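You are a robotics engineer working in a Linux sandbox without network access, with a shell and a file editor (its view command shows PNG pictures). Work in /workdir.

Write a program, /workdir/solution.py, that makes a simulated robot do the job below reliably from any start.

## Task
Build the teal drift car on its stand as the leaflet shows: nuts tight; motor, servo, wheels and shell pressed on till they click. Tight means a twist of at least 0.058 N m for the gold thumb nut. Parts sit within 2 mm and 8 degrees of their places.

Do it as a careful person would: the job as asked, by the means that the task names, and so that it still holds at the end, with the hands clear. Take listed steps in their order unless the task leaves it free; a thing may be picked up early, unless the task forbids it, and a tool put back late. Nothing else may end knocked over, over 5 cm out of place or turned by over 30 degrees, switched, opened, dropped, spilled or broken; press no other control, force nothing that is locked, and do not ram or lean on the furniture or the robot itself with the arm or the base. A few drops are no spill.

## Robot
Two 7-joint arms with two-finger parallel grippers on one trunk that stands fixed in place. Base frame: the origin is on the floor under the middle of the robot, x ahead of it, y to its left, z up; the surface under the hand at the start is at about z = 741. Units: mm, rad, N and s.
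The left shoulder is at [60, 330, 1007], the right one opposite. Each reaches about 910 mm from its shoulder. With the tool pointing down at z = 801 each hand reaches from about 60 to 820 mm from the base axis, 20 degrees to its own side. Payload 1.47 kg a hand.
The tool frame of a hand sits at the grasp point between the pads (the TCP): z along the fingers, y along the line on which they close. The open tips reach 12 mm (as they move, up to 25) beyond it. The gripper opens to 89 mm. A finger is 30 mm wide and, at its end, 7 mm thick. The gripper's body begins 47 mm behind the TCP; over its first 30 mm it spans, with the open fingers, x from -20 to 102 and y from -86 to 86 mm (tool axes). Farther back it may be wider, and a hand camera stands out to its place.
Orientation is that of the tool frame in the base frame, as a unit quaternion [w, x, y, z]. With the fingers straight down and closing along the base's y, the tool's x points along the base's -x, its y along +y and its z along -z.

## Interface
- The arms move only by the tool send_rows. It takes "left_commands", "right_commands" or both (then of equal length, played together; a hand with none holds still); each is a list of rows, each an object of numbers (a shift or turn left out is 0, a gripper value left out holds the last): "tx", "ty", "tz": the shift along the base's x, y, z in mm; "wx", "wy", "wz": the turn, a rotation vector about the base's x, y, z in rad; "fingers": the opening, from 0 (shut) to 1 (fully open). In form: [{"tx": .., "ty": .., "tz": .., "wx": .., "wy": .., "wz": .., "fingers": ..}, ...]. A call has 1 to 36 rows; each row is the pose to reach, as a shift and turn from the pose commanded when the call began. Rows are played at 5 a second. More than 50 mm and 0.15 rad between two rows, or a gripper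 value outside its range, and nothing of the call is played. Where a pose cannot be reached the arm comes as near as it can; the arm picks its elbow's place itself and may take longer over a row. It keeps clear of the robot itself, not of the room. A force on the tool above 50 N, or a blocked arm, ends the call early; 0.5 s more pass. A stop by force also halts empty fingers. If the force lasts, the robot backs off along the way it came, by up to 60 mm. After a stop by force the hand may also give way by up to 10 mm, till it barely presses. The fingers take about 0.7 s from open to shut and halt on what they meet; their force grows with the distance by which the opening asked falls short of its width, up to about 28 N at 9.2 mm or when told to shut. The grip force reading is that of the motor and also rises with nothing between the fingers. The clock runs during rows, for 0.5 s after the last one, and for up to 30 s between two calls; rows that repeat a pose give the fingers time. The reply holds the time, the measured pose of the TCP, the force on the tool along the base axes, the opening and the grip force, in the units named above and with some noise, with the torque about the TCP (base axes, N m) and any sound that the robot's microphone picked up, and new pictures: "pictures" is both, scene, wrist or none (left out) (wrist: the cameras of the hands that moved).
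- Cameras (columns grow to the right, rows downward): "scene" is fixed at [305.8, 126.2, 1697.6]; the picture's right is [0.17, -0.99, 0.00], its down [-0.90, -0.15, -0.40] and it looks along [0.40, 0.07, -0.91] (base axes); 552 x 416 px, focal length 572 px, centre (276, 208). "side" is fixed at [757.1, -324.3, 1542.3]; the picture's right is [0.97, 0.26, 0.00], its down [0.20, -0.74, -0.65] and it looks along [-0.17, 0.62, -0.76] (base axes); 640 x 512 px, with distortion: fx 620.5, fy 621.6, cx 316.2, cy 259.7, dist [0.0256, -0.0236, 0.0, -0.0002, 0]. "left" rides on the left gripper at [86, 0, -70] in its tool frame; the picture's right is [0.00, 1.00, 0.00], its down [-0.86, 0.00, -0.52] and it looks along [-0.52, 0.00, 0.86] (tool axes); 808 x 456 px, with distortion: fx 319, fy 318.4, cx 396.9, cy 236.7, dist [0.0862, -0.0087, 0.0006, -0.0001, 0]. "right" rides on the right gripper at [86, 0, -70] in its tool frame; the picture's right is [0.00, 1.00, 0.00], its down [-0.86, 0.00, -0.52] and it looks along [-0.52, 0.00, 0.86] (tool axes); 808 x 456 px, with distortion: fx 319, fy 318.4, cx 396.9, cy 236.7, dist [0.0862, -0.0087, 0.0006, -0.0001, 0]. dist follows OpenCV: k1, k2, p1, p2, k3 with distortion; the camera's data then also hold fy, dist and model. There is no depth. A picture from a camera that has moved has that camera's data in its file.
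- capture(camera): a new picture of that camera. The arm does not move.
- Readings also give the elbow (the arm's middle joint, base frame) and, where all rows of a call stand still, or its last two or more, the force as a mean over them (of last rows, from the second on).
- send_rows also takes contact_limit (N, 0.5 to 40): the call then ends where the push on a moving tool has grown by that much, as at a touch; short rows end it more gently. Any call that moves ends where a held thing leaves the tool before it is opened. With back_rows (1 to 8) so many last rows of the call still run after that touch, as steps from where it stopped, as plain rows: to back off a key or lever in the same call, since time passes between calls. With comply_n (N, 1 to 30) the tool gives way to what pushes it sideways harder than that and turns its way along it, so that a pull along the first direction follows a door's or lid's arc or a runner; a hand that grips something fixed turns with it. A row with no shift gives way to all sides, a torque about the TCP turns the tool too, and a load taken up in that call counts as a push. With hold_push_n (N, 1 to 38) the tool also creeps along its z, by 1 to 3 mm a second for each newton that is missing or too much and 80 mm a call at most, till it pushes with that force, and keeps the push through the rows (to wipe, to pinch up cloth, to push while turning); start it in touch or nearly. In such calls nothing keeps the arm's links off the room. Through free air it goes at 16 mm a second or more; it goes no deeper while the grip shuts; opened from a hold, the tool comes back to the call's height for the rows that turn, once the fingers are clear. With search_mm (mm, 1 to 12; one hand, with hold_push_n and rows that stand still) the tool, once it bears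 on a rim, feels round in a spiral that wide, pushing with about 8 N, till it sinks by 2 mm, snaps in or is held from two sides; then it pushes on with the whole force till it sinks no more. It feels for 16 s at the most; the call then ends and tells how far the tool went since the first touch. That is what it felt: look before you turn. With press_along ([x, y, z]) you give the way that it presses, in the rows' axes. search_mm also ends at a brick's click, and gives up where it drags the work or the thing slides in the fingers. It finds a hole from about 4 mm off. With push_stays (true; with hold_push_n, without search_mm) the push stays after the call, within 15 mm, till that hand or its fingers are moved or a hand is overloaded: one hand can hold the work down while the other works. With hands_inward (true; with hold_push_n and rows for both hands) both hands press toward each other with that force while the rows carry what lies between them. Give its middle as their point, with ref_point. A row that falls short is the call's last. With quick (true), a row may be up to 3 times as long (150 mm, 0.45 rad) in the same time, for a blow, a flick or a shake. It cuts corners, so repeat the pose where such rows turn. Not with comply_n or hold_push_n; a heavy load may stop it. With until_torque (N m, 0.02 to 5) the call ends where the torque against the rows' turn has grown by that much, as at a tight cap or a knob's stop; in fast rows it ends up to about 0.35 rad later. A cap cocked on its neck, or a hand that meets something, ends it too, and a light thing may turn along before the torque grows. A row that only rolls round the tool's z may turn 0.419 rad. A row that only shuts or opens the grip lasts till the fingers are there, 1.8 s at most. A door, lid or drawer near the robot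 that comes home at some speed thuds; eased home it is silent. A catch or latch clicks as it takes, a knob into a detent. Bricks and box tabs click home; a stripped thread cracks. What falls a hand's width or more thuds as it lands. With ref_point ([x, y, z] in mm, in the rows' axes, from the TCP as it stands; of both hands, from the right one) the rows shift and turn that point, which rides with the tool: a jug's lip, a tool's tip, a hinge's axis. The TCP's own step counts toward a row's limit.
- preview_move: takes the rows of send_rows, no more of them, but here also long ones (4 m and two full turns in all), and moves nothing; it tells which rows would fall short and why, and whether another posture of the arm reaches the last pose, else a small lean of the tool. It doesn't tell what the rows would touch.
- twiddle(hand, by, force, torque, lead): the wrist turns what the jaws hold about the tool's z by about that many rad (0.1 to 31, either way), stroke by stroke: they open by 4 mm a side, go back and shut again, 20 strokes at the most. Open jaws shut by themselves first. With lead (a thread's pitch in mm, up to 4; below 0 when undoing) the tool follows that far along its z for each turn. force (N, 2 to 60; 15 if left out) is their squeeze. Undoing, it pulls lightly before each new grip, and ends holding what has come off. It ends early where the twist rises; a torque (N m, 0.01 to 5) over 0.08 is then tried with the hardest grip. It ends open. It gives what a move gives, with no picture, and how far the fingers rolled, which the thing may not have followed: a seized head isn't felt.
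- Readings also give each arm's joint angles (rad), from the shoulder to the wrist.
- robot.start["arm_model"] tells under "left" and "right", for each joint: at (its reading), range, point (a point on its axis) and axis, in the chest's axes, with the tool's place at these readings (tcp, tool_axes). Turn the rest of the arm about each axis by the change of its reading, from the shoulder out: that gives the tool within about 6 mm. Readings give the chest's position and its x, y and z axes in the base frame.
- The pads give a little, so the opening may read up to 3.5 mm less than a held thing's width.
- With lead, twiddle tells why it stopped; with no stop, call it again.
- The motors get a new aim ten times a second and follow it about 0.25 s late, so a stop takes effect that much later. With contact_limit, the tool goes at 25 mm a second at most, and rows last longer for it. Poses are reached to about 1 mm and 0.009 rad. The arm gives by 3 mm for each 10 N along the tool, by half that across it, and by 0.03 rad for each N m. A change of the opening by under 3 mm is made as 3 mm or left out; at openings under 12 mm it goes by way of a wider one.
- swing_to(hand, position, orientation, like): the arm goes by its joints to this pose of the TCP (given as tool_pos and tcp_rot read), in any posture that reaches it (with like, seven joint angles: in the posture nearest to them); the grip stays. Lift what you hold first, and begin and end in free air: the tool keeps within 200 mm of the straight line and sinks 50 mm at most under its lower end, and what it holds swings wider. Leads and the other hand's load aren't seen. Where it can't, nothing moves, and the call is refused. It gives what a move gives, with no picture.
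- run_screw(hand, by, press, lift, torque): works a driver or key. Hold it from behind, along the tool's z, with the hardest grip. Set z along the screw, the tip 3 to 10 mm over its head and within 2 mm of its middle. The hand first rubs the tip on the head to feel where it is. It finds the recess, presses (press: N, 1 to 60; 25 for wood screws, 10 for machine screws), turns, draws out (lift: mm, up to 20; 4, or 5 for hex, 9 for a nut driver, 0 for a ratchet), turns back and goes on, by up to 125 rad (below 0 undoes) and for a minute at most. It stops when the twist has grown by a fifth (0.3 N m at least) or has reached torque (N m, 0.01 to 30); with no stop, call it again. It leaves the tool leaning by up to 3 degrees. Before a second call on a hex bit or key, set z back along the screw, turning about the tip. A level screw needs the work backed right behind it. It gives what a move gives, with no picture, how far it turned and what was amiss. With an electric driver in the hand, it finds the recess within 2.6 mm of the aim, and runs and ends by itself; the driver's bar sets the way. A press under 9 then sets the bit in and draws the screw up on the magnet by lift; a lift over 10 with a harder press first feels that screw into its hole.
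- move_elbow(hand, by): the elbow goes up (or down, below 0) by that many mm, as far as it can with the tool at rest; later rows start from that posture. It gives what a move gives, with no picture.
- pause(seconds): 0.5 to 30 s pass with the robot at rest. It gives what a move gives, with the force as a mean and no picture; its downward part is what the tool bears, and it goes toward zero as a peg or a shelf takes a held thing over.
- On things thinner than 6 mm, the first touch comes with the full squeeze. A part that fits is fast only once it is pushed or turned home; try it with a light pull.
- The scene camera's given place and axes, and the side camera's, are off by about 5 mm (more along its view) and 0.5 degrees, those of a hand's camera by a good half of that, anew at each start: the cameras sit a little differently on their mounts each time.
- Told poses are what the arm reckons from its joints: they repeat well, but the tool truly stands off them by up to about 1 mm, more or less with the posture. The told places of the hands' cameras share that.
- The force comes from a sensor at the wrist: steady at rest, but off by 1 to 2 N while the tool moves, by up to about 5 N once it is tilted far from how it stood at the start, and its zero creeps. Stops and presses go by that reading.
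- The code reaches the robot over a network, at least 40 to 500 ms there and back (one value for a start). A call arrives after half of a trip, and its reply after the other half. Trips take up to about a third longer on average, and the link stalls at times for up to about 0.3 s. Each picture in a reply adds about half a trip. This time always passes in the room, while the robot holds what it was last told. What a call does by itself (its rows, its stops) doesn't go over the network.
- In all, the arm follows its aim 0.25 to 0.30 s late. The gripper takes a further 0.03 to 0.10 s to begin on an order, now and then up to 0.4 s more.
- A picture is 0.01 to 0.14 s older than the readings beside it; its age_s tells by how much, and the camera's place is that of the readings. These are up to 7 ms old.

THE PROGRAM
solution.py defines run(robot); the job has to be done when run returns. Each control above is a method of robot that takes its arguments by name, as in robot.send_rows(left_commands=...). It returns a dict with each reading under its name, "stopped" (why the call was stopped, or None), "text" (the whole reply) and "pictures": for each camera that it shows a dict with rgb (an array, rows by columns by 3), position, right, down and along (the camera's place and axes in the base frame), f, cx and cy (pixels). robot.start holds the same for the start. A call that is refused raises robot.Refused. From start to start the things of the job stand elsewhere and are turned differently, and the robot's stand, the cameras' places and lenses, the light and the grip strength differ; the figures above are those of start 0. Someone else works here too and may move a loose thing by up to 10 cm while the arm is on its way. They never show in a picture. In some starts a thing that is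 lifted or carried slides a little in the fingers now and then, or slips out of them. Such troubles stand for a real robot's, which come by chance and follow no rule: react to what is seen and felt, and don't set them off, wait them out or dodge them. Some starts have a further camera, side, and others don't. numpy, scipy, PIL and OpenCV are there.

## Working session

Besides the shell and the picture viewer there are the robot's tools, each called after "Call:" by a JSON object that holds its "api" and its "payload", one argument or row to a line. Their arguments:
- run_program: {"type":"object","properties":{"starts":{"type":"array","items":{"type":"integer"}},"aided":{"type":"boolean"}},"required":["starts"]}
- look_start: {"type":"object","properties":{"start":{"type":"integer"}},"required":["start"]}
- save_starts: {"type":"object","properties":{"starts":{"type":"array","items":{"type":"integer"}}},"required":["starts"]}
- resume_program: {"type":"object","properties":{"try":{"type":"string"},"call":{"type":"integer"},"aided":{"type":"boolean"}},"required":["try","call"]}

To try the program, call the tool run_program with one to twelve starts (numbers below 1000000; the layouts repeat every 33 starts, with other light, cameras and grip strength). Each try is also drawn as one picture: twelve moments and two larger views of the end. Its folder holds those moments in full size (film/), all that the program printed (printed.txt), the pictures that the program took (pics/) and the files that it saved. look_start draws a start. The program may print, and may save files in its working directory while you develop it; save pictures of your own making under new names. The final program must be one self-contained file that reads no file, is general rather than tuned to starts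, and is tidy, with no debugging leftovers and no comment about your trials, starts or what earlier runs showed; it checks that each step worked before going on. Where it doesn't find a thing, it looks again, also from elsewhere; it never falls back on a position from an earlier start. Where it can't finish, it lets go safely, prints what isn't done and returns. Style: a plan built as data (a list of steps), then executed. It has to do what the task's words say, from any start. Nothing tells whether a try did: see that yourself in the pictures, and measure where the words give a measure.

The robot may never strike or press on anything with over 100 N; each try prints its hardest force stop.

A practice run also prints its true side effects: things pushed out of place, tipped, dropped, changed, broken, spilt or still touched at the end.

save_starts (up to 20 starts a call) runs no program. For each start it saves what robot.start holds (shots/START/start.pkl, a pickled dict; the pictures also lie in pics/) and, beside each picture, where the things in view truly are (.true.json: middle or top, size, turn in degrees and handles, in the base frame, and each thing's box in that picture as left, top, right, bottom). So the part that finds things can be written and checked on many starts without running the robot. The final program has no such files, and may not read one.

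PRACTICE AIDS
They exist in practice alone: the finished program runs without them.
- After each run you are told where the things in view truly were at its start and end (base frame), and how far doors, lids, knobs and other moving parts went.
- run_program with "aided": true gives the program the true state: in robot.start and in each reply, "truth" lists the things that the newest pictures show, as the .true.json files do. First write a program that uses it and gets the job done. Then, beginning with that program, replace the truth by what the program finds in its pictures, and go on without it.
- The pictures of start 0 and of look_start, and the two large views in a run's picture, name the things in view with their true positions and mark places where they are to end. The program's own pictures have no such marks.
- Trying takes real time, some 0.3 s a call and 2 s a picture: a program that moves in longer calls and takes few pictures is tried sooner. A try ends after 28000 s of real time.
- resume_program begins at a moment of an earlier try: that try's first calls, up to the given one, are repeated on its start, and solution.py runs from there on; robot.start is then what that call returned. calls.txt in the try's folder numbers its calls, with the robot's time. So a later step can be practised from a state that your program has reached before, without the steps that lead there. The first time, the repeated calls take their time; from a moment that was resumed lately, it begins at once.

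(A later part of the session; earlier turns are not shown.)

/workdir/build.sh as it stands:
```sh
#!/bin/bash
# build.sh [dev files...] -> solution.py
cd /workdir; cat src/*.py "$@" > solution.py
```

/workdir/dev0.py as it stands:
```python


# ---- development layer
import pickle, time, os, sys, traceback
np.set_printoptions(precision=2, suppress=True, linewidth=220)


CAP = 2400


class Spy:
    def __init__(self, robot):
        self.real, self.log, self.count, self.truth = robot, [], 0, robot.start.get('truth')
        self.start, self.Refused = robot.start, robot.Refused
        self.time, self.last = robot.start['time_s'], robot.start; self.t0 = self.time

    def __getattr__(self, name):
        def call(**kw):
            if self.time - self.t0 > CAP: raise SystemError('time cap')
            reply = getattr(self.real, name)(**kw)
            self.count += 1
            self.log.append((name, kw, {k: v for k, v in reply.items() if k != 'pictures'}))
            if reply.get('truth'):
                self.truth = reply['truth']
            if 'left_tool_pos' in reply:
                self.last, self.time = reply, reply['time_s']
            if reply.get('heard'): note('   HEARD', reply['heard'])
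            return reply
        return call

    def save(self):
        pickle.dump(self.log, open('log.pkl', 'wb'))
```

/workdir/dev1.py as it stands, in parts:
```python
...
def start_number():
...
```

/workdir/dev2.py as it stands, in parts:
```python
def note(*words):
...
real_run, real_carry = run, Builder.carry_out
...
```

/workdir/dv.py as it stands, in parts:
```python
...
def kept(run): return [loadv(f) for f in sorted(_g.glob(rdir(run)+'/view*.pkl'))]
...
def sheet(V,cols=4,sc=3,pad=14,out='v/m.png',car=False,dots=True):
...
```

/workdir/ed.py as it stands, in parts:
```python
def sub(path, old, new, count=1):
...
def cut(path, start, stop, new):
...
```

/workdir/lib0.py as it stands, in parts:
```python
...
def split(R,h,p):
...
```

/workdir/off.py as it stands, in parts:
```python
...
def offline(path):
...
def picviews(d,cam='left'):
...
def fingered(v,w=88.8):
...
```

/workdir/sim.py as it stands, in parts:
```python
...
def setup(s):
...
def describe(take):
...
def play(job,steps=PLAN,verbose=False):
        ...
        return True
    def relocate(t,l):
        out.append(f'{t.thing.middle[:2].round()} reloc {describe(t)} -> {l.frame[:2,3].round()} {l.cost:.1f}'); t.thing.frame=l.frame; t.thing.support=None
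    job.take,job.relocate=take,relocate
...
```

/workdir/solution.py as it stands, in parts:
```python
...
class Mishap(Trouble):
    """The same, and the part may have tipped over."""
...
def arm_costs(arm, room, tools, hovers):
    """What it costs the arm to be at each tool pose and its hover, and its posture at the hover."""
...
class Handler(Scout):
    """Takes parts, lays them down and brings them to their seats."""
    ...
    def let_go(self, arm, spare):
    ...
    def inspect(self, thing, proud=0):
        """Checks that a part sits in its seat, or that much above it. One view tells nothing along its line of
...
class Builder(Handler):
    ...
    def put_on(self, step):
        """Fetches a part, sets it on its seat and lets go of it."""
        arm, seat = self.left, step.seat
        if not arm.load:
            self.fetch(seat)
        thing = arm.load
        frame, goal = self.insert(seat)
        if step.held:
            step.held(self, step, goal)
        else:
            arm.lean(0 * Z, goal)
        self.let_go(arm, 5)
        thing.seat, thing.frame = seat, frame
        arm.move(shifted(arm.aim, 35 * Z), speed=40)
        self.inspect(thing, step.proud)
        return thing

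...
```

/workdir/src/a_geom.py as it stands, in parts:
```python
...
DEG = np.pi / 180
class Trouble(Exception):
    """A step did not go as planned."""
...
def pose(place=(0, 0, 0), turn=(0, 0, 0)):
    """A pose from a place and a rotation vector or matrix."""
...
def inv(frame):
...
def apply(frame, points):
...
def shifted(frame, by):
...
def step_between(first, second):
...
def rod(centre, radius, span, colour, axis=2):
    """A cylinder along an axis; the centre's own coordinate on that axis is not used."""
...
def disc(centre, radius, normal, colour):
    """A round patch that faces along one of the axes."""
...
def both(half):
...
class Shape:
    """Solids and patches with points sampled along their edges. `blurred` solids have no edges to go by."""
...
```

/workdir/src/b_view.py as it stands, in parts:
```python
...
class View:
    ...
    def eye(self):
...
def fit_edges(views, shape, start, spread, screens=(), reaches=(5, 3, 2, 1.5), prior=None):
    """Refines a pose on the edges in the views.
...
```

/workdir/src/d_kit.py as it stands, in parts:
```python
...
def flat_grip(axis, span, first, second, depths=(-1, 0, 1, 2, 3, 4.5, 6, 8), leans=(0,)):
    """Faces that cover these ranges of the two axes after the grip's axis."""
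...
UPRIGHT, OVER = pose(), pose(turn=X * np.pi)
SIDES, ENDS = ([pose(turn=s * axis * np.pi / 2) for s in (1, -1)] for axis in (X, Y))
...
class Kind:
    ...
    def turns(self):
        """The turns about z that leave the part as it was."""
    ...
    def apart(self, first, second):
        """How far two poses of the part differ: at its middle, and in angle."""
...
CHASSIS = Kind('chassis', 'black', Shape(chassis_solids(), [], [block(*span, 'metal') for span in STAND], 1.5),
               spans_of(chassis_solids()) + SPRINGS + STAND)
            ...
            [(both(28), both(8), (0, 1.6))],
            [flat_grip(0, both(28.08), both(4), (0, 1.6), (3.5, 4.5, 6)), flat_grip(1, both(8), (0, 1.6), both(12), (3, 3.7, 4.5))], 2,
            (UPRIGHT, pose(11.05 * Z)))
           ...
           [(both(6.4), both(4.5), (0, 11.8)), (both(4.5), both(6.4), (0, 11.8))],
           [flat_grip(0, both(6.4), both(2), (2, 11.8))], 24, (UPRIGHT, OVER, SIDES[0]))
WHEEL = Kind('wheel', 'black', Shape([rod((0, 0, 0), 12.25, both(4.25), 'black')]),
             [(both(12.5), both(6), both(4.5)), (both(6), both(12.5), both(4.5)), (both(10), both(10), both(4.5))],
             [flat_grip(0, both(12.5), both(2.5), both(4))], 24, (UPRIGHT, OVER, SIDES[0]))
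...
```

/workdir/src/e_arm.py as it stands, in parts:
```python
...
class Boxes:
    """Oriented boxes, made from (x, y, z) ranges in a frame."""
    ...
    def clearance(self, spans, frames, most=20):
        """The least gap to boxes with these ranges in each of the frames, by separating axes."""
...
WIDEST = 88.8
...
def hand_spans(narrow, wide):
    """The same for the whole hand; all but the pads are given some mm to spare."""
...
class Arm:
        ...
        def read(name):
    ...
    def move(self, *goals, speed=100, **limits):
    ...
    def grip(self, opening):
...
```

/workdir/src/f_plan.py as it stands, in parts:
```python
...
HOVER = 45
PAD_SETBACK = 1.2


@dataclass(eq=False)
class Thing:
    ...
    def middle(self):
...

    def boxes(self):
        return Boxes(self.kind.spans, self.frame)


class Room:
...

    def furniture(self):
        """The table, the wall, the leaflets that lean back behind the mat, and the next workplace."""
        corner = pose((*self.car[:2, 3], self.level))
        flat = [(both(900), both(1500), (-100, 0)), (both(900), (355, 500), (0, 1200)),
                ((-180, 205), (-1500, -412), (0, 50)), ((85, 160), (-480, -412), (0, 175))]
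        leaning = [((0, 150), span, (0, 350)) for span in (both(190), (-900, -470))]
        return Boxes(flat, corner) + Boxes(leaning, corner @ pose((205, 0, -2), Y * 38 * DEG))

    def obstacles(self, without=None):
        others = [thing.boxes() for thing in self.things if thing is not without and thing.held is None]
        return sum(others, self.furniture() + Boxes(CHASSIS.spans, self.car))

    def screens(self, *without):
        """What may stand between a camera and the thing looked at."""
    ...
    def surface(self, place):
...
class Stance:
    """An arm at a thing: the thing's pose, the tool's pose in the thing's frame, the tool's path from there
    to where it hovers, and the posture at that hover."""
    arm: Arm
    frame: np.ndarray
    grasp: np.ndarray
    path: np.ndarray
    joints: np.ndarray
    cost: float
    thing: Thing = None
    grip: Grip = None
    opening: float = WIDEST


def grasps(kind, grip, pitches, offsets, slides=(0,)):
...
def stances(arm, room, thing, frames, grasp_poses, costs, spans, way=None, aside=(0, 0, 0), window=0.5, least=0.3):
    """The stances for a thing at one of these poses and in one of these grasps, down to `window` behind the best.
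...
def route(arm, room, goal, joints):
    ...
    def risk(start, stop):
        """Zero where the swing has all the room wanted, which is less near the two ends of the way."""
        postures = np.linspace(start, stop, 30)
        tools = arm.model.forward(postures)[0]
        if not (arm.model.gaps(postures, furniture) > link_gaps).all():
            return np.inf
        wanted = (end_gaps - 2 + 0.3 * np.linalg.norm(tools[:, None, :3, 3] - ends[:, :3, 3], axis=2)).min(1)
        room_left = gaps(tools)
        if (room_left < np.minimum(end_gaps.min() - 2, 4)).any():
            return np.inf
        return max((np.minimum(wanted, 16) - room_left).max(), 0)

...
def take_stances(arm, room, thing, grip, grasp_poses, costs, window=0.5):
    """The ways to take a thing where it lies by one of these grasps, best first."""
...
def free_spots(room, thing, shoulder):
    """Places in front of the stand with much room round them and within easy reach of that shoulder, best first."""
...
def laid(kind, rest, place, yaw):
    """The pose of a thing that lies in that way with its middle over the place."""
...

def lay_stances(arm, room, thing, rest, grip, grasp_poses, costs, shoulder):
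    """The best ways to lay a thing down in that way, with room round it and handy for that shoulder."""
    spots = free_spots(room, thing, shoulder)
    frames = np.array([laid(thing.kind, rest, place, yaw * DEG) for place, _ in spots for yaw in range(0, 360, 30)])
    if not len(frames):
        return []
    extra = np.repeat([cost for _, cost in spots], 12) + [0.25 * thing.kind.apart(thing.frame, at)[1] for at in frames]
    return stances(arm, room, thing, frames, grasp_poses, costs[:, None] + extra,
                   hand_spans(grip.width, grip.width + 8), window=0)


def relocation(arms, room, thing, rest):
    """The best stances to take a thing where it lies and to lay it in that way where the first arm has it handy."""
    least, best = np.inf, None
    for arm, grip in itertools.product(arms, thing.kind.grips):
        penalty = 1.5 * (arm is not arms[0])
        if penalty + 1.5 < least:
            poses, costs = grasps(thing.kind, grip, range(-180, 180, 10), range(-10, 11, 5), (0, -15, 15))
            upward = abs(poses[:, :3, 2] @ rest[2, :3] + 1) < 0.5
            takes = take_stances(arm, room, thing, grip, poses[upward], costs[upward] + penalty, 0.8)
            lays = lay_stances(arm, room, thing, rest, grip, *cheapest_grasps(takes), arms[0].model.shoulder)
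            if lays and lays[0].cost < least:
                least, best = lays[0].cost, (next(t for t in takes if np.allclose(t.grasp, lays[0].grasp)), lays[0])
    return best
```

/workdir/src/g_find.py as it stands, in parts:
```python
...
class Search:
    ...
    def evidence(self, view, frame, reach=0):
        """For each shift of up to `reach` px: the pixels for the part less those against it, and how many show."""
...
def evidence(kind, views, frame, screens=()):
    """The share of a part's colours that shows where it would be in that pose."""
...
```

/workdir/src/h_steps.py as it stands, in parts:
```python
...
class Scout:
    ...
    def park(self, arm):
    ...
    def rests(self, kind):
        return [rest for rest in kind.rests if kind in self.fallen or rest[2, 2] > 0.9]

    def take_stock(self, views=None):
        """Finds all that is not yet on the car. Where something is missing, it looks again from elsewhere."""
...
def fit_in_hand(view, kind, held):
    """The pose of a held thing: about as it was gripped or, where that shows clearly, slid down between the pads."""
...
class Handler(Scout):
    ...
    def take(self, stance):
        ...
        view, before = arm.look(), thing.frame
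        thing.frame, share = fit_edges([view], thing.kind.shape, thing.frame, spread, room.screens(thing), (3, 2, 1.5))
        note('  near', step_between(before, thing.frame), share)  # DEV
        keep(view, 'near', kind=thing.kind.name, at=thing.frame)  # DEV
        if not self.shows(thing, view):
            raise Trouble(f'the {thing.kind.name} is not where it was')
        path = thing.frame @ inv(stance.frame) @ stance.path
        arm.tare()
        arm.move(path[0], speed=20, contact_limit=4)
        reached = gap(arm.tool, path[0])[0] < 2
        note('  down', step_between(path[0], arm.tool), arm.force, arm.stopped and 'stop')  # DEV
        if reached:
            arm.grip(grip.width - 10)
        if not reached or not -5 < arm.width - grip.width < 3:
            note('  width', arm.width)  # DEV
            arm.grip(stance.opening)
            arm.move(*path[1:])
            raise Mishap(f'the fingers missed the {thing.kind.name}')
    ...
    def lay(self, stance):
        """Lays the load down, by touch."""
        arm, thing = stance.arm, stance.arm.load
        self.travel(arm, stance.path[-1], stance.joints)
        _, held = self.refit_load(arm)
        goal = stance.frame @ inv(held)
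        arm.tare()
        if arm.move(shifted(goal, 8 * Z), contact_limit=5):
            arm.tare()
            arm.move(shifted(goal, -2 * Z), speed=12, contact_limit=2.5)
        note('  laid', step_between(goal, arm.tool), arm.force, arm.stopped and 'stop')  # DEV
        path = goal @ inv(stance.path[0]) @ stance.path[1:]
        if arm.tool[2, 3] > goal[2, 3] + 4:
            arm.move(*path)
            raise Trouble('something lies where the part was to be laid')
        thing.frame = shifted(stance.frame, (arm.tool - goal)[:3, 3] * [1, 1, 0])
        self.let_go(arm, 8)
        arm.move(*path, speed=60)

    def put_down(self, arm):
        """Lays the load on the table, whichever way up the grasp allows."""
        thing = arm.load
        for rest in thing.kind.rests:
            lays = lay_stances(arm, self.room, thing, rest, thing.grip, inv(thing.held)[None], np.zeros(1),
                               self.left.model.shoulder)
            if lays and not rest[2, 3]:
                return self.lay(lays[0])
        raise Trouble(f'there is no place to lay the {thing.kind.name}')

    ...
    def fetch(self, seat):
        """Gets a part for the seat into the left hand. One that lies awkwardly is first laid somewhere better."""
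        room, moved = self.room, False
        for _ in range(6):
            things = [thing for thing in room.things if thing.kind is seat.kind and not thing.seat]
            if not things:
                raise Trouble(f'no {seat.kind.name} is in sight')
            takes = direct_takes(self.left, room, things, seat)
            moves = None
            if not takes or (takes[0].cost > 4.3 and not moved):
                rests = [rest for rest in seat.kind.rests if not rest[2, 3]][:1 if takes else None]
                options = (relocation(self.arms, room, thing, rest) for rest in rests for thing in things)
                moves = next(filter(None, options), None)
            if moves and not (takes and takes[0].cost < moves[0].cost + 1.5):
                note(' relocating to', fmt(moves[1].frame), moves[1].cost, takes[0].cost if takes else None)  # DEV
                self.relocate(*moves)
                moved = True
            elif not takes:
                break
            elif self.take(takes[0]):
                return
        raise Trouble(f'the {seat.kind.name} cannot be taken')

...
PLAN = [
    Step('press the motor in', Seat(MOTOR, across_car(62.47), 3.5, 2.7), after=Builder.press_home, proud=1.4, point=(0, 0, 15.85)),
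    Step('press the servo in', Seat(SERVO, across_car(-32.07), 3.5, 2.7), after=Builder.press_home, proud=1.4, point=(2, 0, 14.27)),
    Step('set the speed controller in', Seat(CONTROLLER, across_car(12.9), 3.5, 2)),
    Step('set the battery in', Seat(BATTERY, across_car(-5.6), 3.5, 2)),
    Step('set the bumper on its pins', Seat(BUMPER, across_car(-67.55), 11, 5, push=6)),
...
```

```bash
cd /workdir && python - <<'E'
exec(open('ed.py').read())
sub('f',"np.minimum(end_gaps.min() - 2, 4)","min(end_gaps.min() - 2, 1.5)")
sub('h',"""                rests = [rest for rest in seat.kind.rests if not rest[2, 3]][:1 if takes else None]
                options = (relocation(self.arms, room, thing, rest) for rest in rests for thing in things)
""","""                rests = [rest for rest in seat.kind.rests if not rest[2, 3]][:1 if takes else None]
                options = (relocation(self.arms, room, thing, rest) for rest in rests for thing in things
                           if rest is rests[0] or not thing.lies(rest))
""")
sub('f',"""    def boxes(self):
        return Boxes(self.kind.spans, self.frame)
""","""    def lies(self, rest):
        return (self.frame @ self.kind.turns())[:, 2, :3].dot(rest[2, :3]).max() > 0.9

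    def boxes(self):
        return Boxes(self.kind.spans, self.frame)
""")
sub('d',"24, (UPRIGHT, OVER, SIDES[0]))\nSHELL","24, (SIDES[0], UPRIGHT, OVER))\nSHELL")
E
cat > simr.py <<'E'
exec(open('sim.py').read().split("if __name__")[0])
import copy
def trial(s,k,rest,rng,place=None):
    job=setup(s); room=job.room
    for st in PLAN[:k]:
        th=next(t for t in room.things if t.kind is st.seat.kind and not t.seat); th.frame=room.car@st.seat.frame; th.seat=st.seat
    kind=PLAN[k].seat.kind; ths=[t for t in room.things if t.kind is kind and not t.seat]; th=ths[0]
    room.things=[t for t in room.things if t is th or t not in ths]
    while True:
        p=th.middle*[1,1,0]+[*rng.normal(0,50,2),0] if place is None else np.array([*place,0.]); p[2]=room.surface(p)
        f=laid(kind,rest,p,rng.uniform(0,6.28))
        if room.obstacles(th).clearance(kind.spans,shifted(f,Z*3)[None])[0]>1 or place: break
    th.frame=f; th.support=None
    return f'{kind.name} up={rest[2,:3].round()} at {(p-room.car[:3,3])[:2].round()}: '+play(job,[PLAN[k]],True)
if __name__=='__main__':
    rng=np.random.default_rng(int(sys.argv[1]))
    for k in map(int,sys.argv[2:]):
        for rest in PLAN[k].seat.kind.rests:
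            if rest is UPRIGHT and k not in (5,8,9,10,11) or rest[2,3]: continue
            print(k,trial(int(rng.choice([3,4,10,11,24])),k,rest,rng),flush=True)
E
export OMP_NUM_THREADS=1; (python simr.py 1 8 9 10 11 5 > s0.txt 2>&1 &  python simr.py 2 0 1 2 3 4 6 12 > s1.txt 2>&1; wait); cut -c1-330 s0.txt s1.txt
```

```text
Still running in the background as job /tmp/bash_jobs.1000/6ba8ae48c1b0 (pid 6945).
```

```bash
cd /workdir && cut -c1-360 s0.txt s1.txt
```

```text
8 wheel up=[0. 1. 0.] at [-66. 169.]: | wheel take l3.0(ax0 o12 d3.0 t10) 1s
8 wheel up=[0. 0. 1.] at [-62. 174.]: | wheel take l6.3(ax0 o12 d2.0 t50) 4s
8 wheel up=[ 0.  0. -1.] at [-81.  71.]: | wheel **FAIL the wheel cannot be taken [574. 196. 746.] 5s
9 wheel up=[0. 1. 0.] at [-79. 102.]: | wheel take l1.3(ax0 o4 d3.0 t0) 2s
9 wheel up=[0. 0. 1.] at [-90. 225.]: | wheel take l6.4(ax0 o12 d3.0 t50) 4s
9 wheel up=[ 0.  0. -1.] at [-44. 269.]: | wheel **FAIL the wheel cannot be taken [611. 394. 746.] 4s
10 wheel up=[0. 1. 0.] at [ 73. -72.]: | wheel take l2.0(ax0 o12 d8.0 t10) 2s
10 wheel up=[0. 0. 1.] at [ -95. -141.]: | wheel take l5.9(ax0 o12 d2.0 t50) 4s
10 wheel up=[ 0.  0. -1.] at [ -90. -138.]: | wheel **FAIL the wheel cannot be taken [565. -13. 746.] 4s
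11 wheel up=[0. 1. 0.] at [-79. -88.]: | wheel take l1.4(ax0 o-8 d3.0 t15) 1s
11 wheel up=[0. 0. 1.] at [ -9. -93.]: | wheel **FAIL the wheel cannot be taken [646.  32. 746.] 4s
11 wheel up=[ 0.  0. -1.] at [ -16. -124.]: | wheel **FAIL the wheel cannot be taken [639.   1. 746.] 3s
5 top deck up=[0. 0. 1.] at [ 148. -181.]: | top d **FAIL the top deck cannot be taken [803. -56. 743.] 1s
0 motor up=[ 0.  0. -1.] at [-145.   44.]: | motor **FAIL the motor cannot be taken [510. 169. 750.] 3s
0 motor up=[0. 1. 0.] at [ 12. -57.]: | motor **FAIL the motor cannot be taken [667.  68. 749.] 6s
0 motor up=[ 0. -1.  0.] at [-42. -88.]: | motor **FAIL the motor cannot be taken [613.  37. 749.] 3s
0 motor up=[1. 0. 0.] at [-198.   21.]: | motor **FAIL the motor cannot be taken [457. 146. 752.] 5s
1 servo up=[ 0.  0. -1.] at [-78. -71.]: | servo **FAIL the servo cannot be taken [577.  54. 749.] 4s
1 servo up=[0. 1. 0.] at [-35. 101.]: | servo **FAIL the servo cannot be taken [620. 226. 747.] 4s
1 servo up=[ 0. -1.  0.] at [-45.  77.]: | servo **FAIL the servo cannot be taken [610. 202. 747.] 5s
1 servo up=[-1.  0.  0.] at [ 0. 98.]: | servo **FAIL the servo cannot be taken [655. 223. 753.] 5s
1 servo up=[1. 0. 0.] at [-83. -13.]: | servo **FAIL the servo cannot be taken [572. 112. 753.] 9s
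2 speed controller up=[0. 1. 0.] at [ 47. -85.]: | speed **FAIL the speed controller cannot be taken [702.  40. 749.] 2s
2 speed controller up=[-1.  0.  0.] at [135.   6.]: | speed **FAIL the speed controller cannot be taken [790. 131. 755.] 1s
3 battery up=[0. 1. 0.] at [-149.  302.]: | batte **FAIL the battery cannot be taken [506. 427. 749.] 2s
3 battery up=[-1.  0.  0.] at [-16. 319.]: | batte **FAIL the battery cannot be taken [639. 444. 763.] 2s
4 bumper up=[0. 1. 0.] at [121.  39.]: | bumpe **FAIL the bumper cannot be taken [776. 164. 747.] 2s
4 bumper up=[-1.  0.  0.] at [-215.  188.]: | bumpe **FAIL the bumper cannot be taken [440. 313. 761.] 2s
6 nut up=[ 0.  0. -1.] at [ 91. -25.]: | nut **FAIL the nut cannot be taken [746. 100. 748.] 4s
6 nut up=[0. 1. 0.] at [-78.  33.]: | nut **FAIL the nut cannot be taken [577. 158. 748.] 11s
```

```bash
cd /workdir && pkill -f simr.py; python - <<'E'
exec(open('ed.py').read())
cut('f','def lay_stances(','def relocation(','''def tipping_angle(kind, rest, axis):
    """How far a thing that lies in that way may lean about one of its axes and still settle back."""
    frame = laid(kind, rest, 0 * Z, 0)
    corners = apply(frame, kind.shape.corners)
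    foot = corners[corners[:, 2] < 0.3] @ np.cross(Z, frame[:3, axis])
    return np.arctan2(abs(foot).max(), apply(frame, kind.middle)[2])


def lay_stances(arm, room, thing, rest, grip, grasp_poses, costs, shoulder):
    """The best ways to lay a thing down in that way, with room round it and handy for that shoulder.

    Where the hand would meet the table first, it lets go with the thing leaning or a little short.
    """
    kind, spans, spots = thing.kind, hand_spans(grip.width, grip.width + 8), free_spots(room, thing, shoulder)
    table, releases, found = Boxes([(both(500), both(500), (-99, 0))]), [], []
    for lean in (0, -0.4, 0.4, -0.75, 0.75):
        leaning = rest @ pose(turn=np.eye(3)[grip.axis] * lean * tipping_angle(kind, rest, grip.axis))
        falls = 2 * np.ceil(np.maximum(1 - table.clearance(spans, laid(kind, leaning, 0 * Z, 0) @ grasp_poses), 0) / 2)
        releases += [(bool(lean or fall) + 1.5 * abs(lean) + 0.25 * fall, leaning, fall, falls == fall)
                     for fall in np.unique(falls[falls <= MOST_FALL])]
    for penalty, leaning, fall, chosen in sorted(releases, key=lambda release: release[0]) if spots else ():
        if found and found[0].cost < penalty + costs[chosen].min() + 1:
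            continue
        frames = np.array([laid(kind, leaning, place + fall * Z, yaw * DEG) for place, _ in spots for yaw in range(0, 360, 30)])
        extra = np.repeat([cost for _, cost in spots], 12) + [0.25 * kind.apart(thing.frame, at)[1] for at in frames]
        options = stances(arm, room, thing, frames, grasp_poses[chosen], costs[chosen, None] + extra + penalty, spans, window=0)
        found = sorted(found + [replace(stance, settles=penalty > 0) for stance in options[:1]], key=lambda stance: stance.cost)
    return found


''')
sub('f',"    opening: float = WIDEST\n","    opening: float = WIDEST\n    settles: bool = False\n")
sub('f',"PAD_SETBACK = 1.2\n","PAD_SETBACK = 1.2\nMOST_FALL = 14\nPINCH = 2  # how far the finger tips aim into the mat to pinch up something thin\n")
sub('f',"""            upward = abs(poses[:, :3, 2] @ rest[2, :3] + 1) < 0.5
            takes = take_stances(arm, room, thing, grip, poses[upward], costs[upward] + penalty, 0.8)
""","""            lean = 0 if thing.lies(rest) else 0.75 * tipping_angle(thing.kind, rest, grip.axis)
            tilts = np.maximum(np.arccos(np.clip(-poses[:, :3, 2] @ rest[2, :3], -1, 1)) - lean, 0)
            upward = (tilts < (80 if lean else 60) * DEG) & (abs(rest[2, grip.axis]) < 0.5)
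            takes = take_stances(arm, room, thing, grip, poses[upward], costs[upward] + penalty, 4 if lean else 0.8)
""")
sub('f',"""    def furniture(self):
        \"\"\"The table, the wall, the leaflets that lean back behind the mat, and the next workplace.\"\"\"
        corner = pose((*self.car[:2, 3], self.level))
        flat = [(both(900), both(1500), (-100, 0)),""","""    def furniture(self, pinch=0):
        \"\"\"The table, the wall, the leaflets that lean back behind the mat, and the next workplace.\"\"\"
        corner = pose((*self.car[:2, 3], self.level))
        flat = [(both(900), both(1500), (-100, -pinch)),""")
sub('f',"""        return sum(others, self.furniture() + Boxes(CHASSIS.spans, self.car))
""","""        return sum(others, self.furniture(self.pinch(without) if without else 0) + Boxes(CHASSIS.spans, self.car))

    def pinch(self, thing):
        return (PINCH + self.level - self.surface(thing.middle)) * (thing.middle[2] < self.level + 2.2)
""")
sub('d',"(0, 1.6), (3.5, 4.5, 6)), flat_grip(1, both(8), (0, 1.6), both(12), (3, 3.7, 4.5))]","(0, 1.6), (1.2, 3.5, 4.5, 6)),\n             flat_grip(1, both(8), (0, 1.6), both(12), (1.2, 3, 3.7, 4.5))]")
sub('d',"24, (SIDES[0], UPRIGHT, OVER))\nSHELL","24, (UPRIGHT, OVER, SIDES[0]))\nSHELL")
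sub('h',"""        arm.move(path[0], speed=20, contact_limit=4)
""","""        arm.move(shifted(path[0], -Z * bool(room.pinch(thing))), speed=20, contact_limit=4)
""")
sub('h',"""        arm.move(*path, speed=60)

    def put_down""","""        arm.move(*path, speed=60)
        if stance.settles:
            self.fallen.add(thing.kind)
            self.park(self.right)
            self.take_stock()

    def put_down""")
cut('h',"        for rest in thing.kind.rests:\n            lays","\n    def relocate","""        lays = [stance for rest in thing.kind.rests if not rest[2, 3] and abs(rest[2, thing.grip.axis]) < 0.5
                for stance in lay_stances(arm, self.room, thing, rest, thing.grip, inv(thing.held)[None], np.zeros(1),
                                          self.left.model.shoulder)]
        if not lays:
            raise Trouble(f'there is no place to lay the {thing.kind.name}')
        self.lay(min(lays, key=lambda stance: stance.cost))
""")
sub('sim.py',"""out.append(f'{t.thing.middle[:2].round()} reloc {describe(t)} -> {l.frame[:2,3].round()} {l.cost:.1f}'); t.thing.frame=l.frame; t.thing.support=None""",
"""k=t.thing.kind; r=max(k.rests,key=lambda r:r[2,:3]@l.frame[2,:3]); p=apply(l.frame,k.middle); fall=apply(l.frame,k.shape.corners)[:,2].min()-room.surface(p)
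        lean=np.degrees(np.arccos(min(1,r[2,:3]@l.frame[2,:3])))
        if k is WHEEL and lean>5 and abs(l.frame[2,2])>.4: r=UPRIGHT if l.frame[2,2]>0 else OVER
        out.append(f'{t.thing.middle[:2].round()} reloc {describe(t)} -> {l.frame[:2,3].round()} {l.cost:.1f}'+(f' up{r[2,:3].round()} lean {lean:.0f} fall {fall:.0f} t{np.degrees(np.arccos(-l.path[0][2,2])):.0f}' if l.settles else ''))
        p[2]=room.surface(p); t.thing.frame=laid(k,r,p,0.3) if l.settles else l.frame; t.thing.support=None""")
E
export OMP_NUM_THREADS=1; (timeout 500 python simr.py 1 8 11 5 6 4 > s0.txt 2>&1 &  timeout 500 python simr.py 2 0 1 2 3 > s1.txt 2>&1; wait); cut -c1-360 s0.txt s1.txt
```

```text
8 wheel up=[0. 0. 1.] at [-62. 174.]: | wheel [593. 299.] reloc l2.0(ax0 o-5 d2.0 t0) -> [520.   0.] 3.0 take l6.3(ax0 o12 d2.0 t50) 9s
8 wheel up=[ 0.  0. -1.] at [-42. 202.]: | wheel [613. 327.] reloc l5.0(ax0 o10 d1.0 t50) -> [520.   0.] 9.4 up[0. 1. 0.] lean 14 fall 0 t26 take l1.4(ax0 o12 d6.0 t0) 15s
8 wheel up=[0. 1. 0.] at [-108.  255.]: | wheel take l2.2(ax0 o-12 d6.0 t0) 2s
11 wheel up=[0. 0. 1.] at [   1. -109.]: | wheel [656.  16.] reloc l1.4(ax0 o-0 d2.0 t0) -> [520. 210.] 2.3 [520. 210.] reloc l1.6(ax0 o-0 d2.0 t0) -> [520. 210.] 1.9 [520. 210.] reloc l1.6(ax0 o-0 d2.0 t0) -> [520. 210.] 1.9 [520. 210.] reloc l1.6(ax0 o-0 d2.0 t0) -> [520. 210.] 1.9 [520. 210.] reloc l1.6(ax0 o-0 d2.0 t0) -> [520. 210.] 1.9 [520. 210.] relo
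11 wheel up=[ 0.  0. -1.] at [ -71. -210.]: | wheel [584. -85.] reloc l5.0(ax0 o10 d1.0 t50) -> [520.  60.] 9.2 up[0. 1. 0.] lean 14 fall 0 t26 take l0.9(ax0 o-8 d3.0 t0) 15s
11 wheel up=[0. 1. 0.] at [ -36. -123.]: | wheel take l0.9(ax0 o8 d3.0 t0) 1s
5 top deck up=[0. 0. 1.] at [ 173. -100.]: | top d **FAIL the top deck cannot be taken [828.  25. 743.] 1s
6 nut up=[ 0.  0. -1.] at [137. -45.]: | nut [792.  80.] reloc l4.9(ax0 o10 d1.0 t50) -> [520.  65.] 8.2 up[0. 1. 0.] lean 32 fall 0 t8 [520.  60.] reloc l0.8(ax0 o10 d3.0 t0) -> [518.  59.] 6.6 up[0. 0. 1.] lean 25 fall 0 t65 take l1.0(ax0 o-0 d3.0 t0) 16s
6 nut up=[0. 1. 0.] at [ 44. 154.]: | nut [699. 279.] reloc l1.2(ax0 o10 d3.0 t0) -> [505. 132.] 7.5 up[0. 0. 1.] lean 25 fall 0 t65 take l1.0(ax0 o-0 d3.0 t0) 6s
4 bumper up=[0. 1. 0.] at [134. 180.]: | bumpe [789. 305.] reloc l3.3(ax0 o5 d0.0 t10) -> [520.  42.] 9.3 up[0. 0. 1.] lean 34 fall 0 t46 take l1.4(ax0 o-0 d2.0 t0) 5s
4 bumper up=[-1.  0.  0.] at [-144.   32.]: | bumpe [511. 157.] reloc l1.2(ax1 o0 d8.0 t10) -> [460. 146.] 5.0 up[-1.  0.  0.] lean 32 fall 0 t22 [460. 150.] reloc l1.1(ax1 o-0 d8.0 t10) -> [456. 148.] 4.8 up[0. 0. 1.] lean 58 fall 0 t22 take l2.0(ax0 o-0 d1.0 t0) 17s
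0 motor up=[ 0.  0. -1.] at [-145.   44.]: | motor [510. 169.] reloc l0.8(ax0 o10 d3.0 t0) -> [514.  18.] 6.2 up[0. 1. 0.] lean 35 fall 0 t55 [520.  15.] reloc l0.6(ax0 o10 d4.5 t0) -> [516.  17.] 5.7 up[0. 0. 1.] lean 32 fall 0 t58 take l1.3(ax0 o3 d3.0 t0) 9s
0 motor up=[0. 1. 0.] at [ 12. -57.]: | motor **FAIL the motor cannot be taken [667.  68. 749.] 12s
0 motor up=[ 0. -1.  0.] at [-42. -88.]: | motor [613.  37.] reloc l1.5(ax0 o5 d3.0 t10) -> [ 516. -133.] 6.9 up[0. 0. 1.] lean 32 fall 0 t48 take l1.3(ax0 o3 d3.0 t0) 6s
0 motor up=[1. 0. 0.] at [-198.   21.]: | motor [457. 146.] reloc l2.0(ax1 o0 d3.0 t20) -> [525.  15.] 5.6 up[0. 0. 1.] lean 42 fall 0 t28 take l1.3(ax0 o3 d3.0 t0) 3s
1 servo up=[ 0.  0. -1.] at [-78. -71.]: | servo [577.  54.] reloc l1.3(ax0 o10 d4.5 t0) -> [515.  57.] 5.9 up[0. 1. 0.] lean 40 fall 0 t50 [520.  60.] reloc l2.0(ax0 o10 d3.0 t0) -> [517.  58.] 7.7 up[0. 0. 1.] lean 27 fall 0 t63 take l2.4(ax0 o9 d1.0 t0) 11s
1 servo up=[0. 1. 0.] at [-35. 101.]: | servo [620. 226.] reloc l5.0(ax0 o10 d0.0 t50) -> [508. 180.] 8.2 up[0. 0. 1.] lean 27 fall 0 t13 take l2.4(ax0 o9 d1.0 t0) 6s
1 servo up=[ 0. -1.  0.] at [-45.  77.]: | servo [610. 202.] reloc l3.9(ax0 o-5 d0.0 t0) -> [503. 102.] 13.2 up[0. 0. 1.] lean 27 fall 10 t63 take l2.4(ax0 o9 d1.0 t0) 4s
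1 servo up=[-1.  0.  0.] at [ 0. 98.]: | servo [655. 223.] reloc l1.8(ax1 o0 d4.5 t20) -> [ 503. -131.] 6.3 up[0. 0. 1.] lean 43 fall 0 t27 take l2.4(ax0 o9 d1.0 t0) 5s
1 servo up=[1. 0. 0.] at [-83. -13.]: | servo [572. 112.] reloc l3.4(ax1 o-5 d1.0 t10) -> [501. 103.] 10.2 up[0. 0. 1.] lean 43 fall 6 t57 take l2.4(ax0 o9 d1.0 t0) 7s
2 speed controller up=[0. 1. 0.] at [ 47. -85.]: | speed [702.  40.] reloc l2.5(ax0 o-0 d0.0 t20) -> [503. 168.] 6.9 up[0. 0. 1.] lean 39 fall 0 t31 take l2.2(ax0 o-0 d0.0 t0) 8s
2 speed controller up=[-1.  0.  0.] at [135.   6.]: | speed **FAIL the speed controller cannot be taken [790. 131. 755.] 4s
3 battery up=[0. 1. 0.] at [-149.  302.]: | batte **FAIL the battery cannot be taken [506. 427. 749.] 5s
3 battery up=[-1.  0.  0.] at [-16. 319.]: | batte [639. 444.] reloc l6.6(ax1 o5 d-11.1 t20) -> [518. -19.] 16.2 up[-1.  0.  0.] lean 33 fall 12 t53 [520. -15.] reloc l1.6(ax1 o0 d8.0 t20) -> [516. -17.] 4.2 up[0. 0. 1.] lean 57 fall 0 t13 take l2.3(ax0 o-0 d0.0 t0) 9s
```

```bash
cd /workdir && python - <<'E'
exec(open('ed.py').read())
cut('h',"                rests = [rest for rest in seat.kind.rests if not rest[2, 3]][:1","                moves = next(","""                options = (relocation(self.arms, room, thing, rest) for thing in things
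                           for rest in thing.better_rests() + [thing.rest()] * (not moved))
""")
cut('f',"    def lies(self, rest):","    def boxes(self):","""    def rest(self):
        \"\"\"The way in which it lies on the table.\"\"\"
        ups = (self.frame @ self.kind.turns())[:, 2, :3]
        return max(self.kind.rests, key=lambda rest: (ups @ rest[2, :3]).max() - rest[2, 3])

    def better_rests(self):
        \"\"\"The ways to lie that are nearer to the kind's first and best one.\"\"\"
        best = self.kind.rests[0][2, :3]
        return [rest for rest in self.kind.rests if (rest - self.rest())[2, :3] @ best > 0.5]

""")
sub('f',"lean = 0 if thing.lies(rest) else","lean = 0 if rest is thing.rest() else")
sub('d',"24, (UPRIGHT, OVER, SIDES[0]))\nSHELL","24, (SIDES[0], UPRIGHT, OVER))\nSHELL")
sub('d',"""Shape([rod((0, 0, 0), 12.25, both(4.25), 'black')])""","""Shape([rod((0, 0, 0), 12.25, both(4.25), 'black')], [disc((0, 0, 4.26), 9.3, Z, 'black')])""")
sub('h',"""        return [rest for rest in kind.rests if kind in self.fallen or rest[2, 2] > 0.9]""","""        return [rest for rest in kind.rests if kind in self.fallen or rest[2, 2] > 0.9 or rest is kind.rests[0]]""")
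E
cat > /tmp/t8.py <<'E'
exec(open('off.py').read())
V=[v for s in (3,0,7) for v in kept(f'runs/022_start{s}') if v.kind=='wheel' and v.tag in('hover','held')] if 0 else []
for s in (3,0):
    V+=[v for v in kept(f'runs/022_start{s}') if getattr(v,'kind','')=='wheel' and v.tag in('hover','near','held')][:12:2]
for v in V: print(v.tag, round(evidence(WHEEL,[v],v.at),2),end='; ')
sheet(V,6,4,10)
E
python /tmp/t8.py
```

```text
hover 0.64; held 0.72; hover 0.43; held 0.5; hover 0.69; held 0.7; hover 0.7; held 0.7; hover 0.68; held 0.7; held 0.67; near 0.78; 
```

View /workdir/v/m.png

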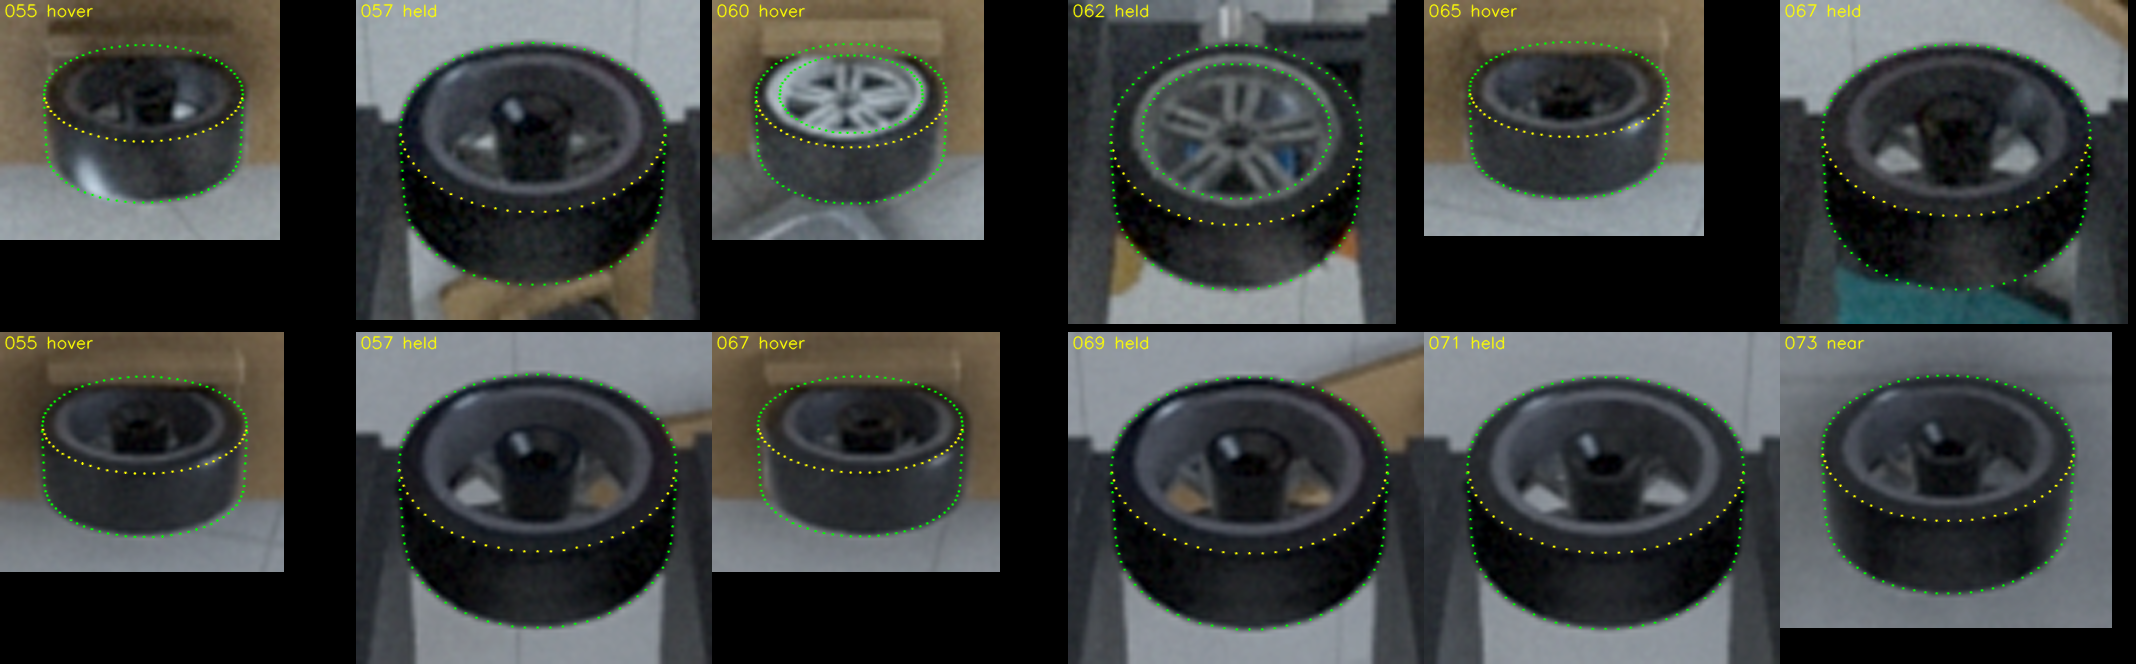

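```bash
cd /workdir && python - <<'E'
exec(open('ed.py').read())
sub('d',"""[disc((0, 0, 4.26), 9.3, Z, 'black')])""","""[disc(4.26 * way, 10.2, way, 'black') for way in (Z, -Z)])""")
E
cat > /tmp/t8.py <<'E'
exec(open('off.py').read())
for s in (3,4,7,11):
  for v in [v for v in kept(f'runs/022_start{s}') if getattr(v,'kind','')=='wheel' and v.tag=='held'][::2]:
    fingered(v,v.width); f=fit_in_hand(v,WHEEL,inv(v.tool)@v.before); print(s,(inv(v.tool)@f)[:3,3]-(inv(v.tool)@v.at)[:3,3],round(evidence(WHEEL,[v],f),2),end=' | ')
  V=[v for v in kept(f'runs/022_start{s}') if getattr(v,'tag','')=='survey'][:6]
  for v in V: fingered(v)
  job,k=offline(sorted(_g.glob(f'runs/022_start{s}/state_*step1.pkl'))[0]); room=job.room
  print([round(evidence(WHEEL,V,t.frame,room.screens(t,t.support)),2) for t in room.things if t.kind is WHEEL])
  for v in [v for v in kept(f'runs/022_start{s}') if getattr(v,'kind','')=='wheel' and v.tag=='inspect']: print(round(evidence(WHEEL,[v],v.at),2),end=' ')
  print()
E
python /tmp/t8.py; grep -h inspect runs/022_start{3,4,10,11,24}/notes.txt | awk '{print $(NF-3),$(NF-2),$(NF-1),$NF}' | column -c 200
```

```text
3 [ 0.02 -0.02 -0.  ] 0.66 | 3 [ 0.19  0.   -0.  ] 0.6 | 3 [-0.    0.01  0.02] 0.66 | 3 [ 0.04 -0.   -0.03] 0.69 | [np.float64(0.55), np.float64(0.59), np.float64(0.66), np.float64(0.65)]
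0.61 0.36 0.37 0.46 
4 [-0.05 -0.    0.06] 0.67 | 4 [-0.03  0.    0.04] 0.69 | 4 [-0.04 -0.01  0.04] 0.7 | 4 [-0.04 -0.01  0.04] 0.71 | [np.float64(0.5), np.float64(0.59), np.float64(0.66), np.float64(0.7)]
0.66 0.65 0.53 0.49 
7 [ 0.05 -0.02  0.12] 0.63 | 7 [ 0.13 -0.03  0.17] 0.6 | 7 [-0.   -0.01 -0.01] 0.68 | 7 [ 0.02  0.   -0.02] 0.69 | 7 [-0.08 -0.02 -0.56] 0.48 | 7 [-0.08 -0.11 -1.05] 0.52 | 7 [-0.05 -0.03 -0.96] 0.57 | 7 [-0.08  0.02 -0.05] 0.59 | 7 [-0.03  0.09  0.53] 0.64 | 7 [-0.05 -0.04 -0.09] 0.63 | 7 [-0.04  0.08 -0.51] 0.66 | [np.float64(0.62), np.float64(0.57), np.float64(0.59), np.float64(0.59)]
0.44 0.32 0.53 0.57 
11 [ 0.22  0.   -0.02] 0.61 | 11 [ 0.2  -0.03 -0.01] 0.61 | 11 [0.14 0.02 0.11] 0.6 | 11 [0.03 0.03 0.34] 0.58 | [np.float64(0.67), np.float64(0.59), np.float64(0.6), np.float64(0.64)]
0.46 0.37 0.48 0.58 0.43 0.57 bash: column: command not found
```

```bash
cd /workdir && cat > /tmp/t9.py <<'E'
exec(open('off.py').read())
for s,n,step in ((0,425,8),(6,417,8),(7,449,10),(3,0,8)):
    d=f'runs/022_start{s}'; job,k=offline(sorted(_g.glob(f'{d}/state_*step{step}.pkl'))[0]); room=job.room
    if n: V=[v for v in picviews(d) if n-4<=int(os.path.basename(v.file).split('_')[0])<=n+1][-2:]
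    else: continue
    print([os.path.basename(v.file) for v in V])
    for v in V: v.frame=v.told@job.left.mount; fingered(v)
    screens=[(t.kind.shape,t.frame) for t in room.things if t.seat]
    for st in [pose()]+[pose((0,0,1.7),(sg*.07,0,yaw)) for sg in (1,-1) for yaw in (-.05,0,.05)]:
        f,share=fit_edges(V,CHASSIS.shape,room.car@st,(1,1,1,3,2,3),[(sh,room.car@st@inv(room.car)@a) for sh,a in screens],(5,4,3,2,1.5))
        print(s,step_between(room.car,f),round(share,2))
E
python /tmp/t9.py; ls runs/022_start0/pics | tail -4
```

```text
[]
0 [0. 0. 0. 0. 0. 0.] 0.0
0 [-0.   0.   1.7  7.   0.  -5. ] 0.0
0 [-0.   0.   1.7  7.   0.  -0. ] 0.0
0 [-0.   0.   1.7  7.   0.   5. ] 0.0
0 [-0.   0.   1.7 -7.  -0.  -5. ] 0.0
0 [-0.   0.   1.7 -7.  -0.   0. ] 0.0
0 [-0.   0.   1.7 -7.  -0.   5. ] 0.0
[]
6 [0. 0. 0. 0. 0. 0.] 0.0
6 [-0.   0.   1.7  7.   0.  -5. ] 0.0
6 [-0.   0.   1.7  7.   0.  -0. ] 0.0
6 [-0.   0.   1.7  7.   0.   5. ] 0.0
6 [-0.   0.   1.7 -7.  -0.  -5. ] 0.0
6 [-0.   0.   1.7 -7.  -0.   0. ] 0.0
6 [-0.   0.   1.7 -7.  -0.   5. ] 0.0
['445_left.json', '447_left.json']
7 [ 0.31  0.05 -0.07  0.07 -1.77 -2.61] 0.47
7 [ 0.42  0.1   0.32  2.03 -0.92 -3.9 ] 0.46
7 [ 0.36 -0.03  0.05  0.39 -1.85 -2.88] 0.48
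7 [ 0.42 -0.42  0.3   0.54  0.68  2.  ] 0.5
7 [ 0.28 -0.57  1.85 -6.25 -0.89 -5.14] 0.34
7 [ 0.65  0.07  1.61 -8.43  0.77  0.05] 0.4
7 [ 0.71  1.77  0.98 -7.04 -3.85  1.02] 0.4
820_left.json
820_left.png
863_left.json
863_left.png
```

```bash
cd /workdir && python - <<'E'
exec(open('ed.py').read())
sub('h',"""        self.inspect(thing, step.proud)
        return thing""","""        if not step.held:
            self.inspect(thing, step.proud)
        return thing""")
E
cat > inj.py <<'E'


DROPS = {35: (0, 2, 8, 12), 36: (1, 3, 9, 5), 37: (4, 6, 10, 2), 43: (3, 5, 11, 0), 44: (6, 8, 10, 1), 57: (2, 4, 9, 11)}
real_insert = Handler.insert


def dropping_insert(self, seat):
    k, arm = self.robot.step, self.left
    if k in dropping_insert.left:
        dropping_insert.left.remove(k)
        rng = np.random.default_rng(start_number() + k)
        tilt = 0 if k in (5, 12) else rng.choice([-1, 1]) * (0.25 if k > 7 else 0.9)
        arm.move(shifted(arm.aim, 25 * Z * (abs(tilt) > 0.5) + X * -10))
        place = arm.aim @ pose(Z * 22)
        goal = place @ pose(turn=Y * tilt) @ inv(place) @ arm.aim
        if self.room.obstacles().clearance(hand_spans(10, 60), goal[None])[0] < 3 or not np.isfinite(arm_costs(arm, self.room, goal[None], goal[None])[0][0]):
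            goal = place @ pose(turn=-Y * tilt) @ inv(place) @ arm.aim
        if self.room.obstacles().clearance(hand_spans(10, 60), goal[None])[0] > 3:
            arm.move(goal)
        note('INJECTED DROP', seat.kind.name)
        self.let_go(arm, 15)
        raise Mishap('injected drop')
    return real_insert(self, seat)


def experiment(robot):
    dropping_insert.left = list(DROPS.get(start_number(), ()))
    if dropping_insert.left:
        Handler.insert = dropping_insert
        PLAN[6].after = PLAN[7].after = None
    real_run(robot)
E
./build.sh dev0.py dev1.py dev2.py inj.py; python -c "import ast;ast.parse(open('solution.py').read())"
```

```text
(no output)
```

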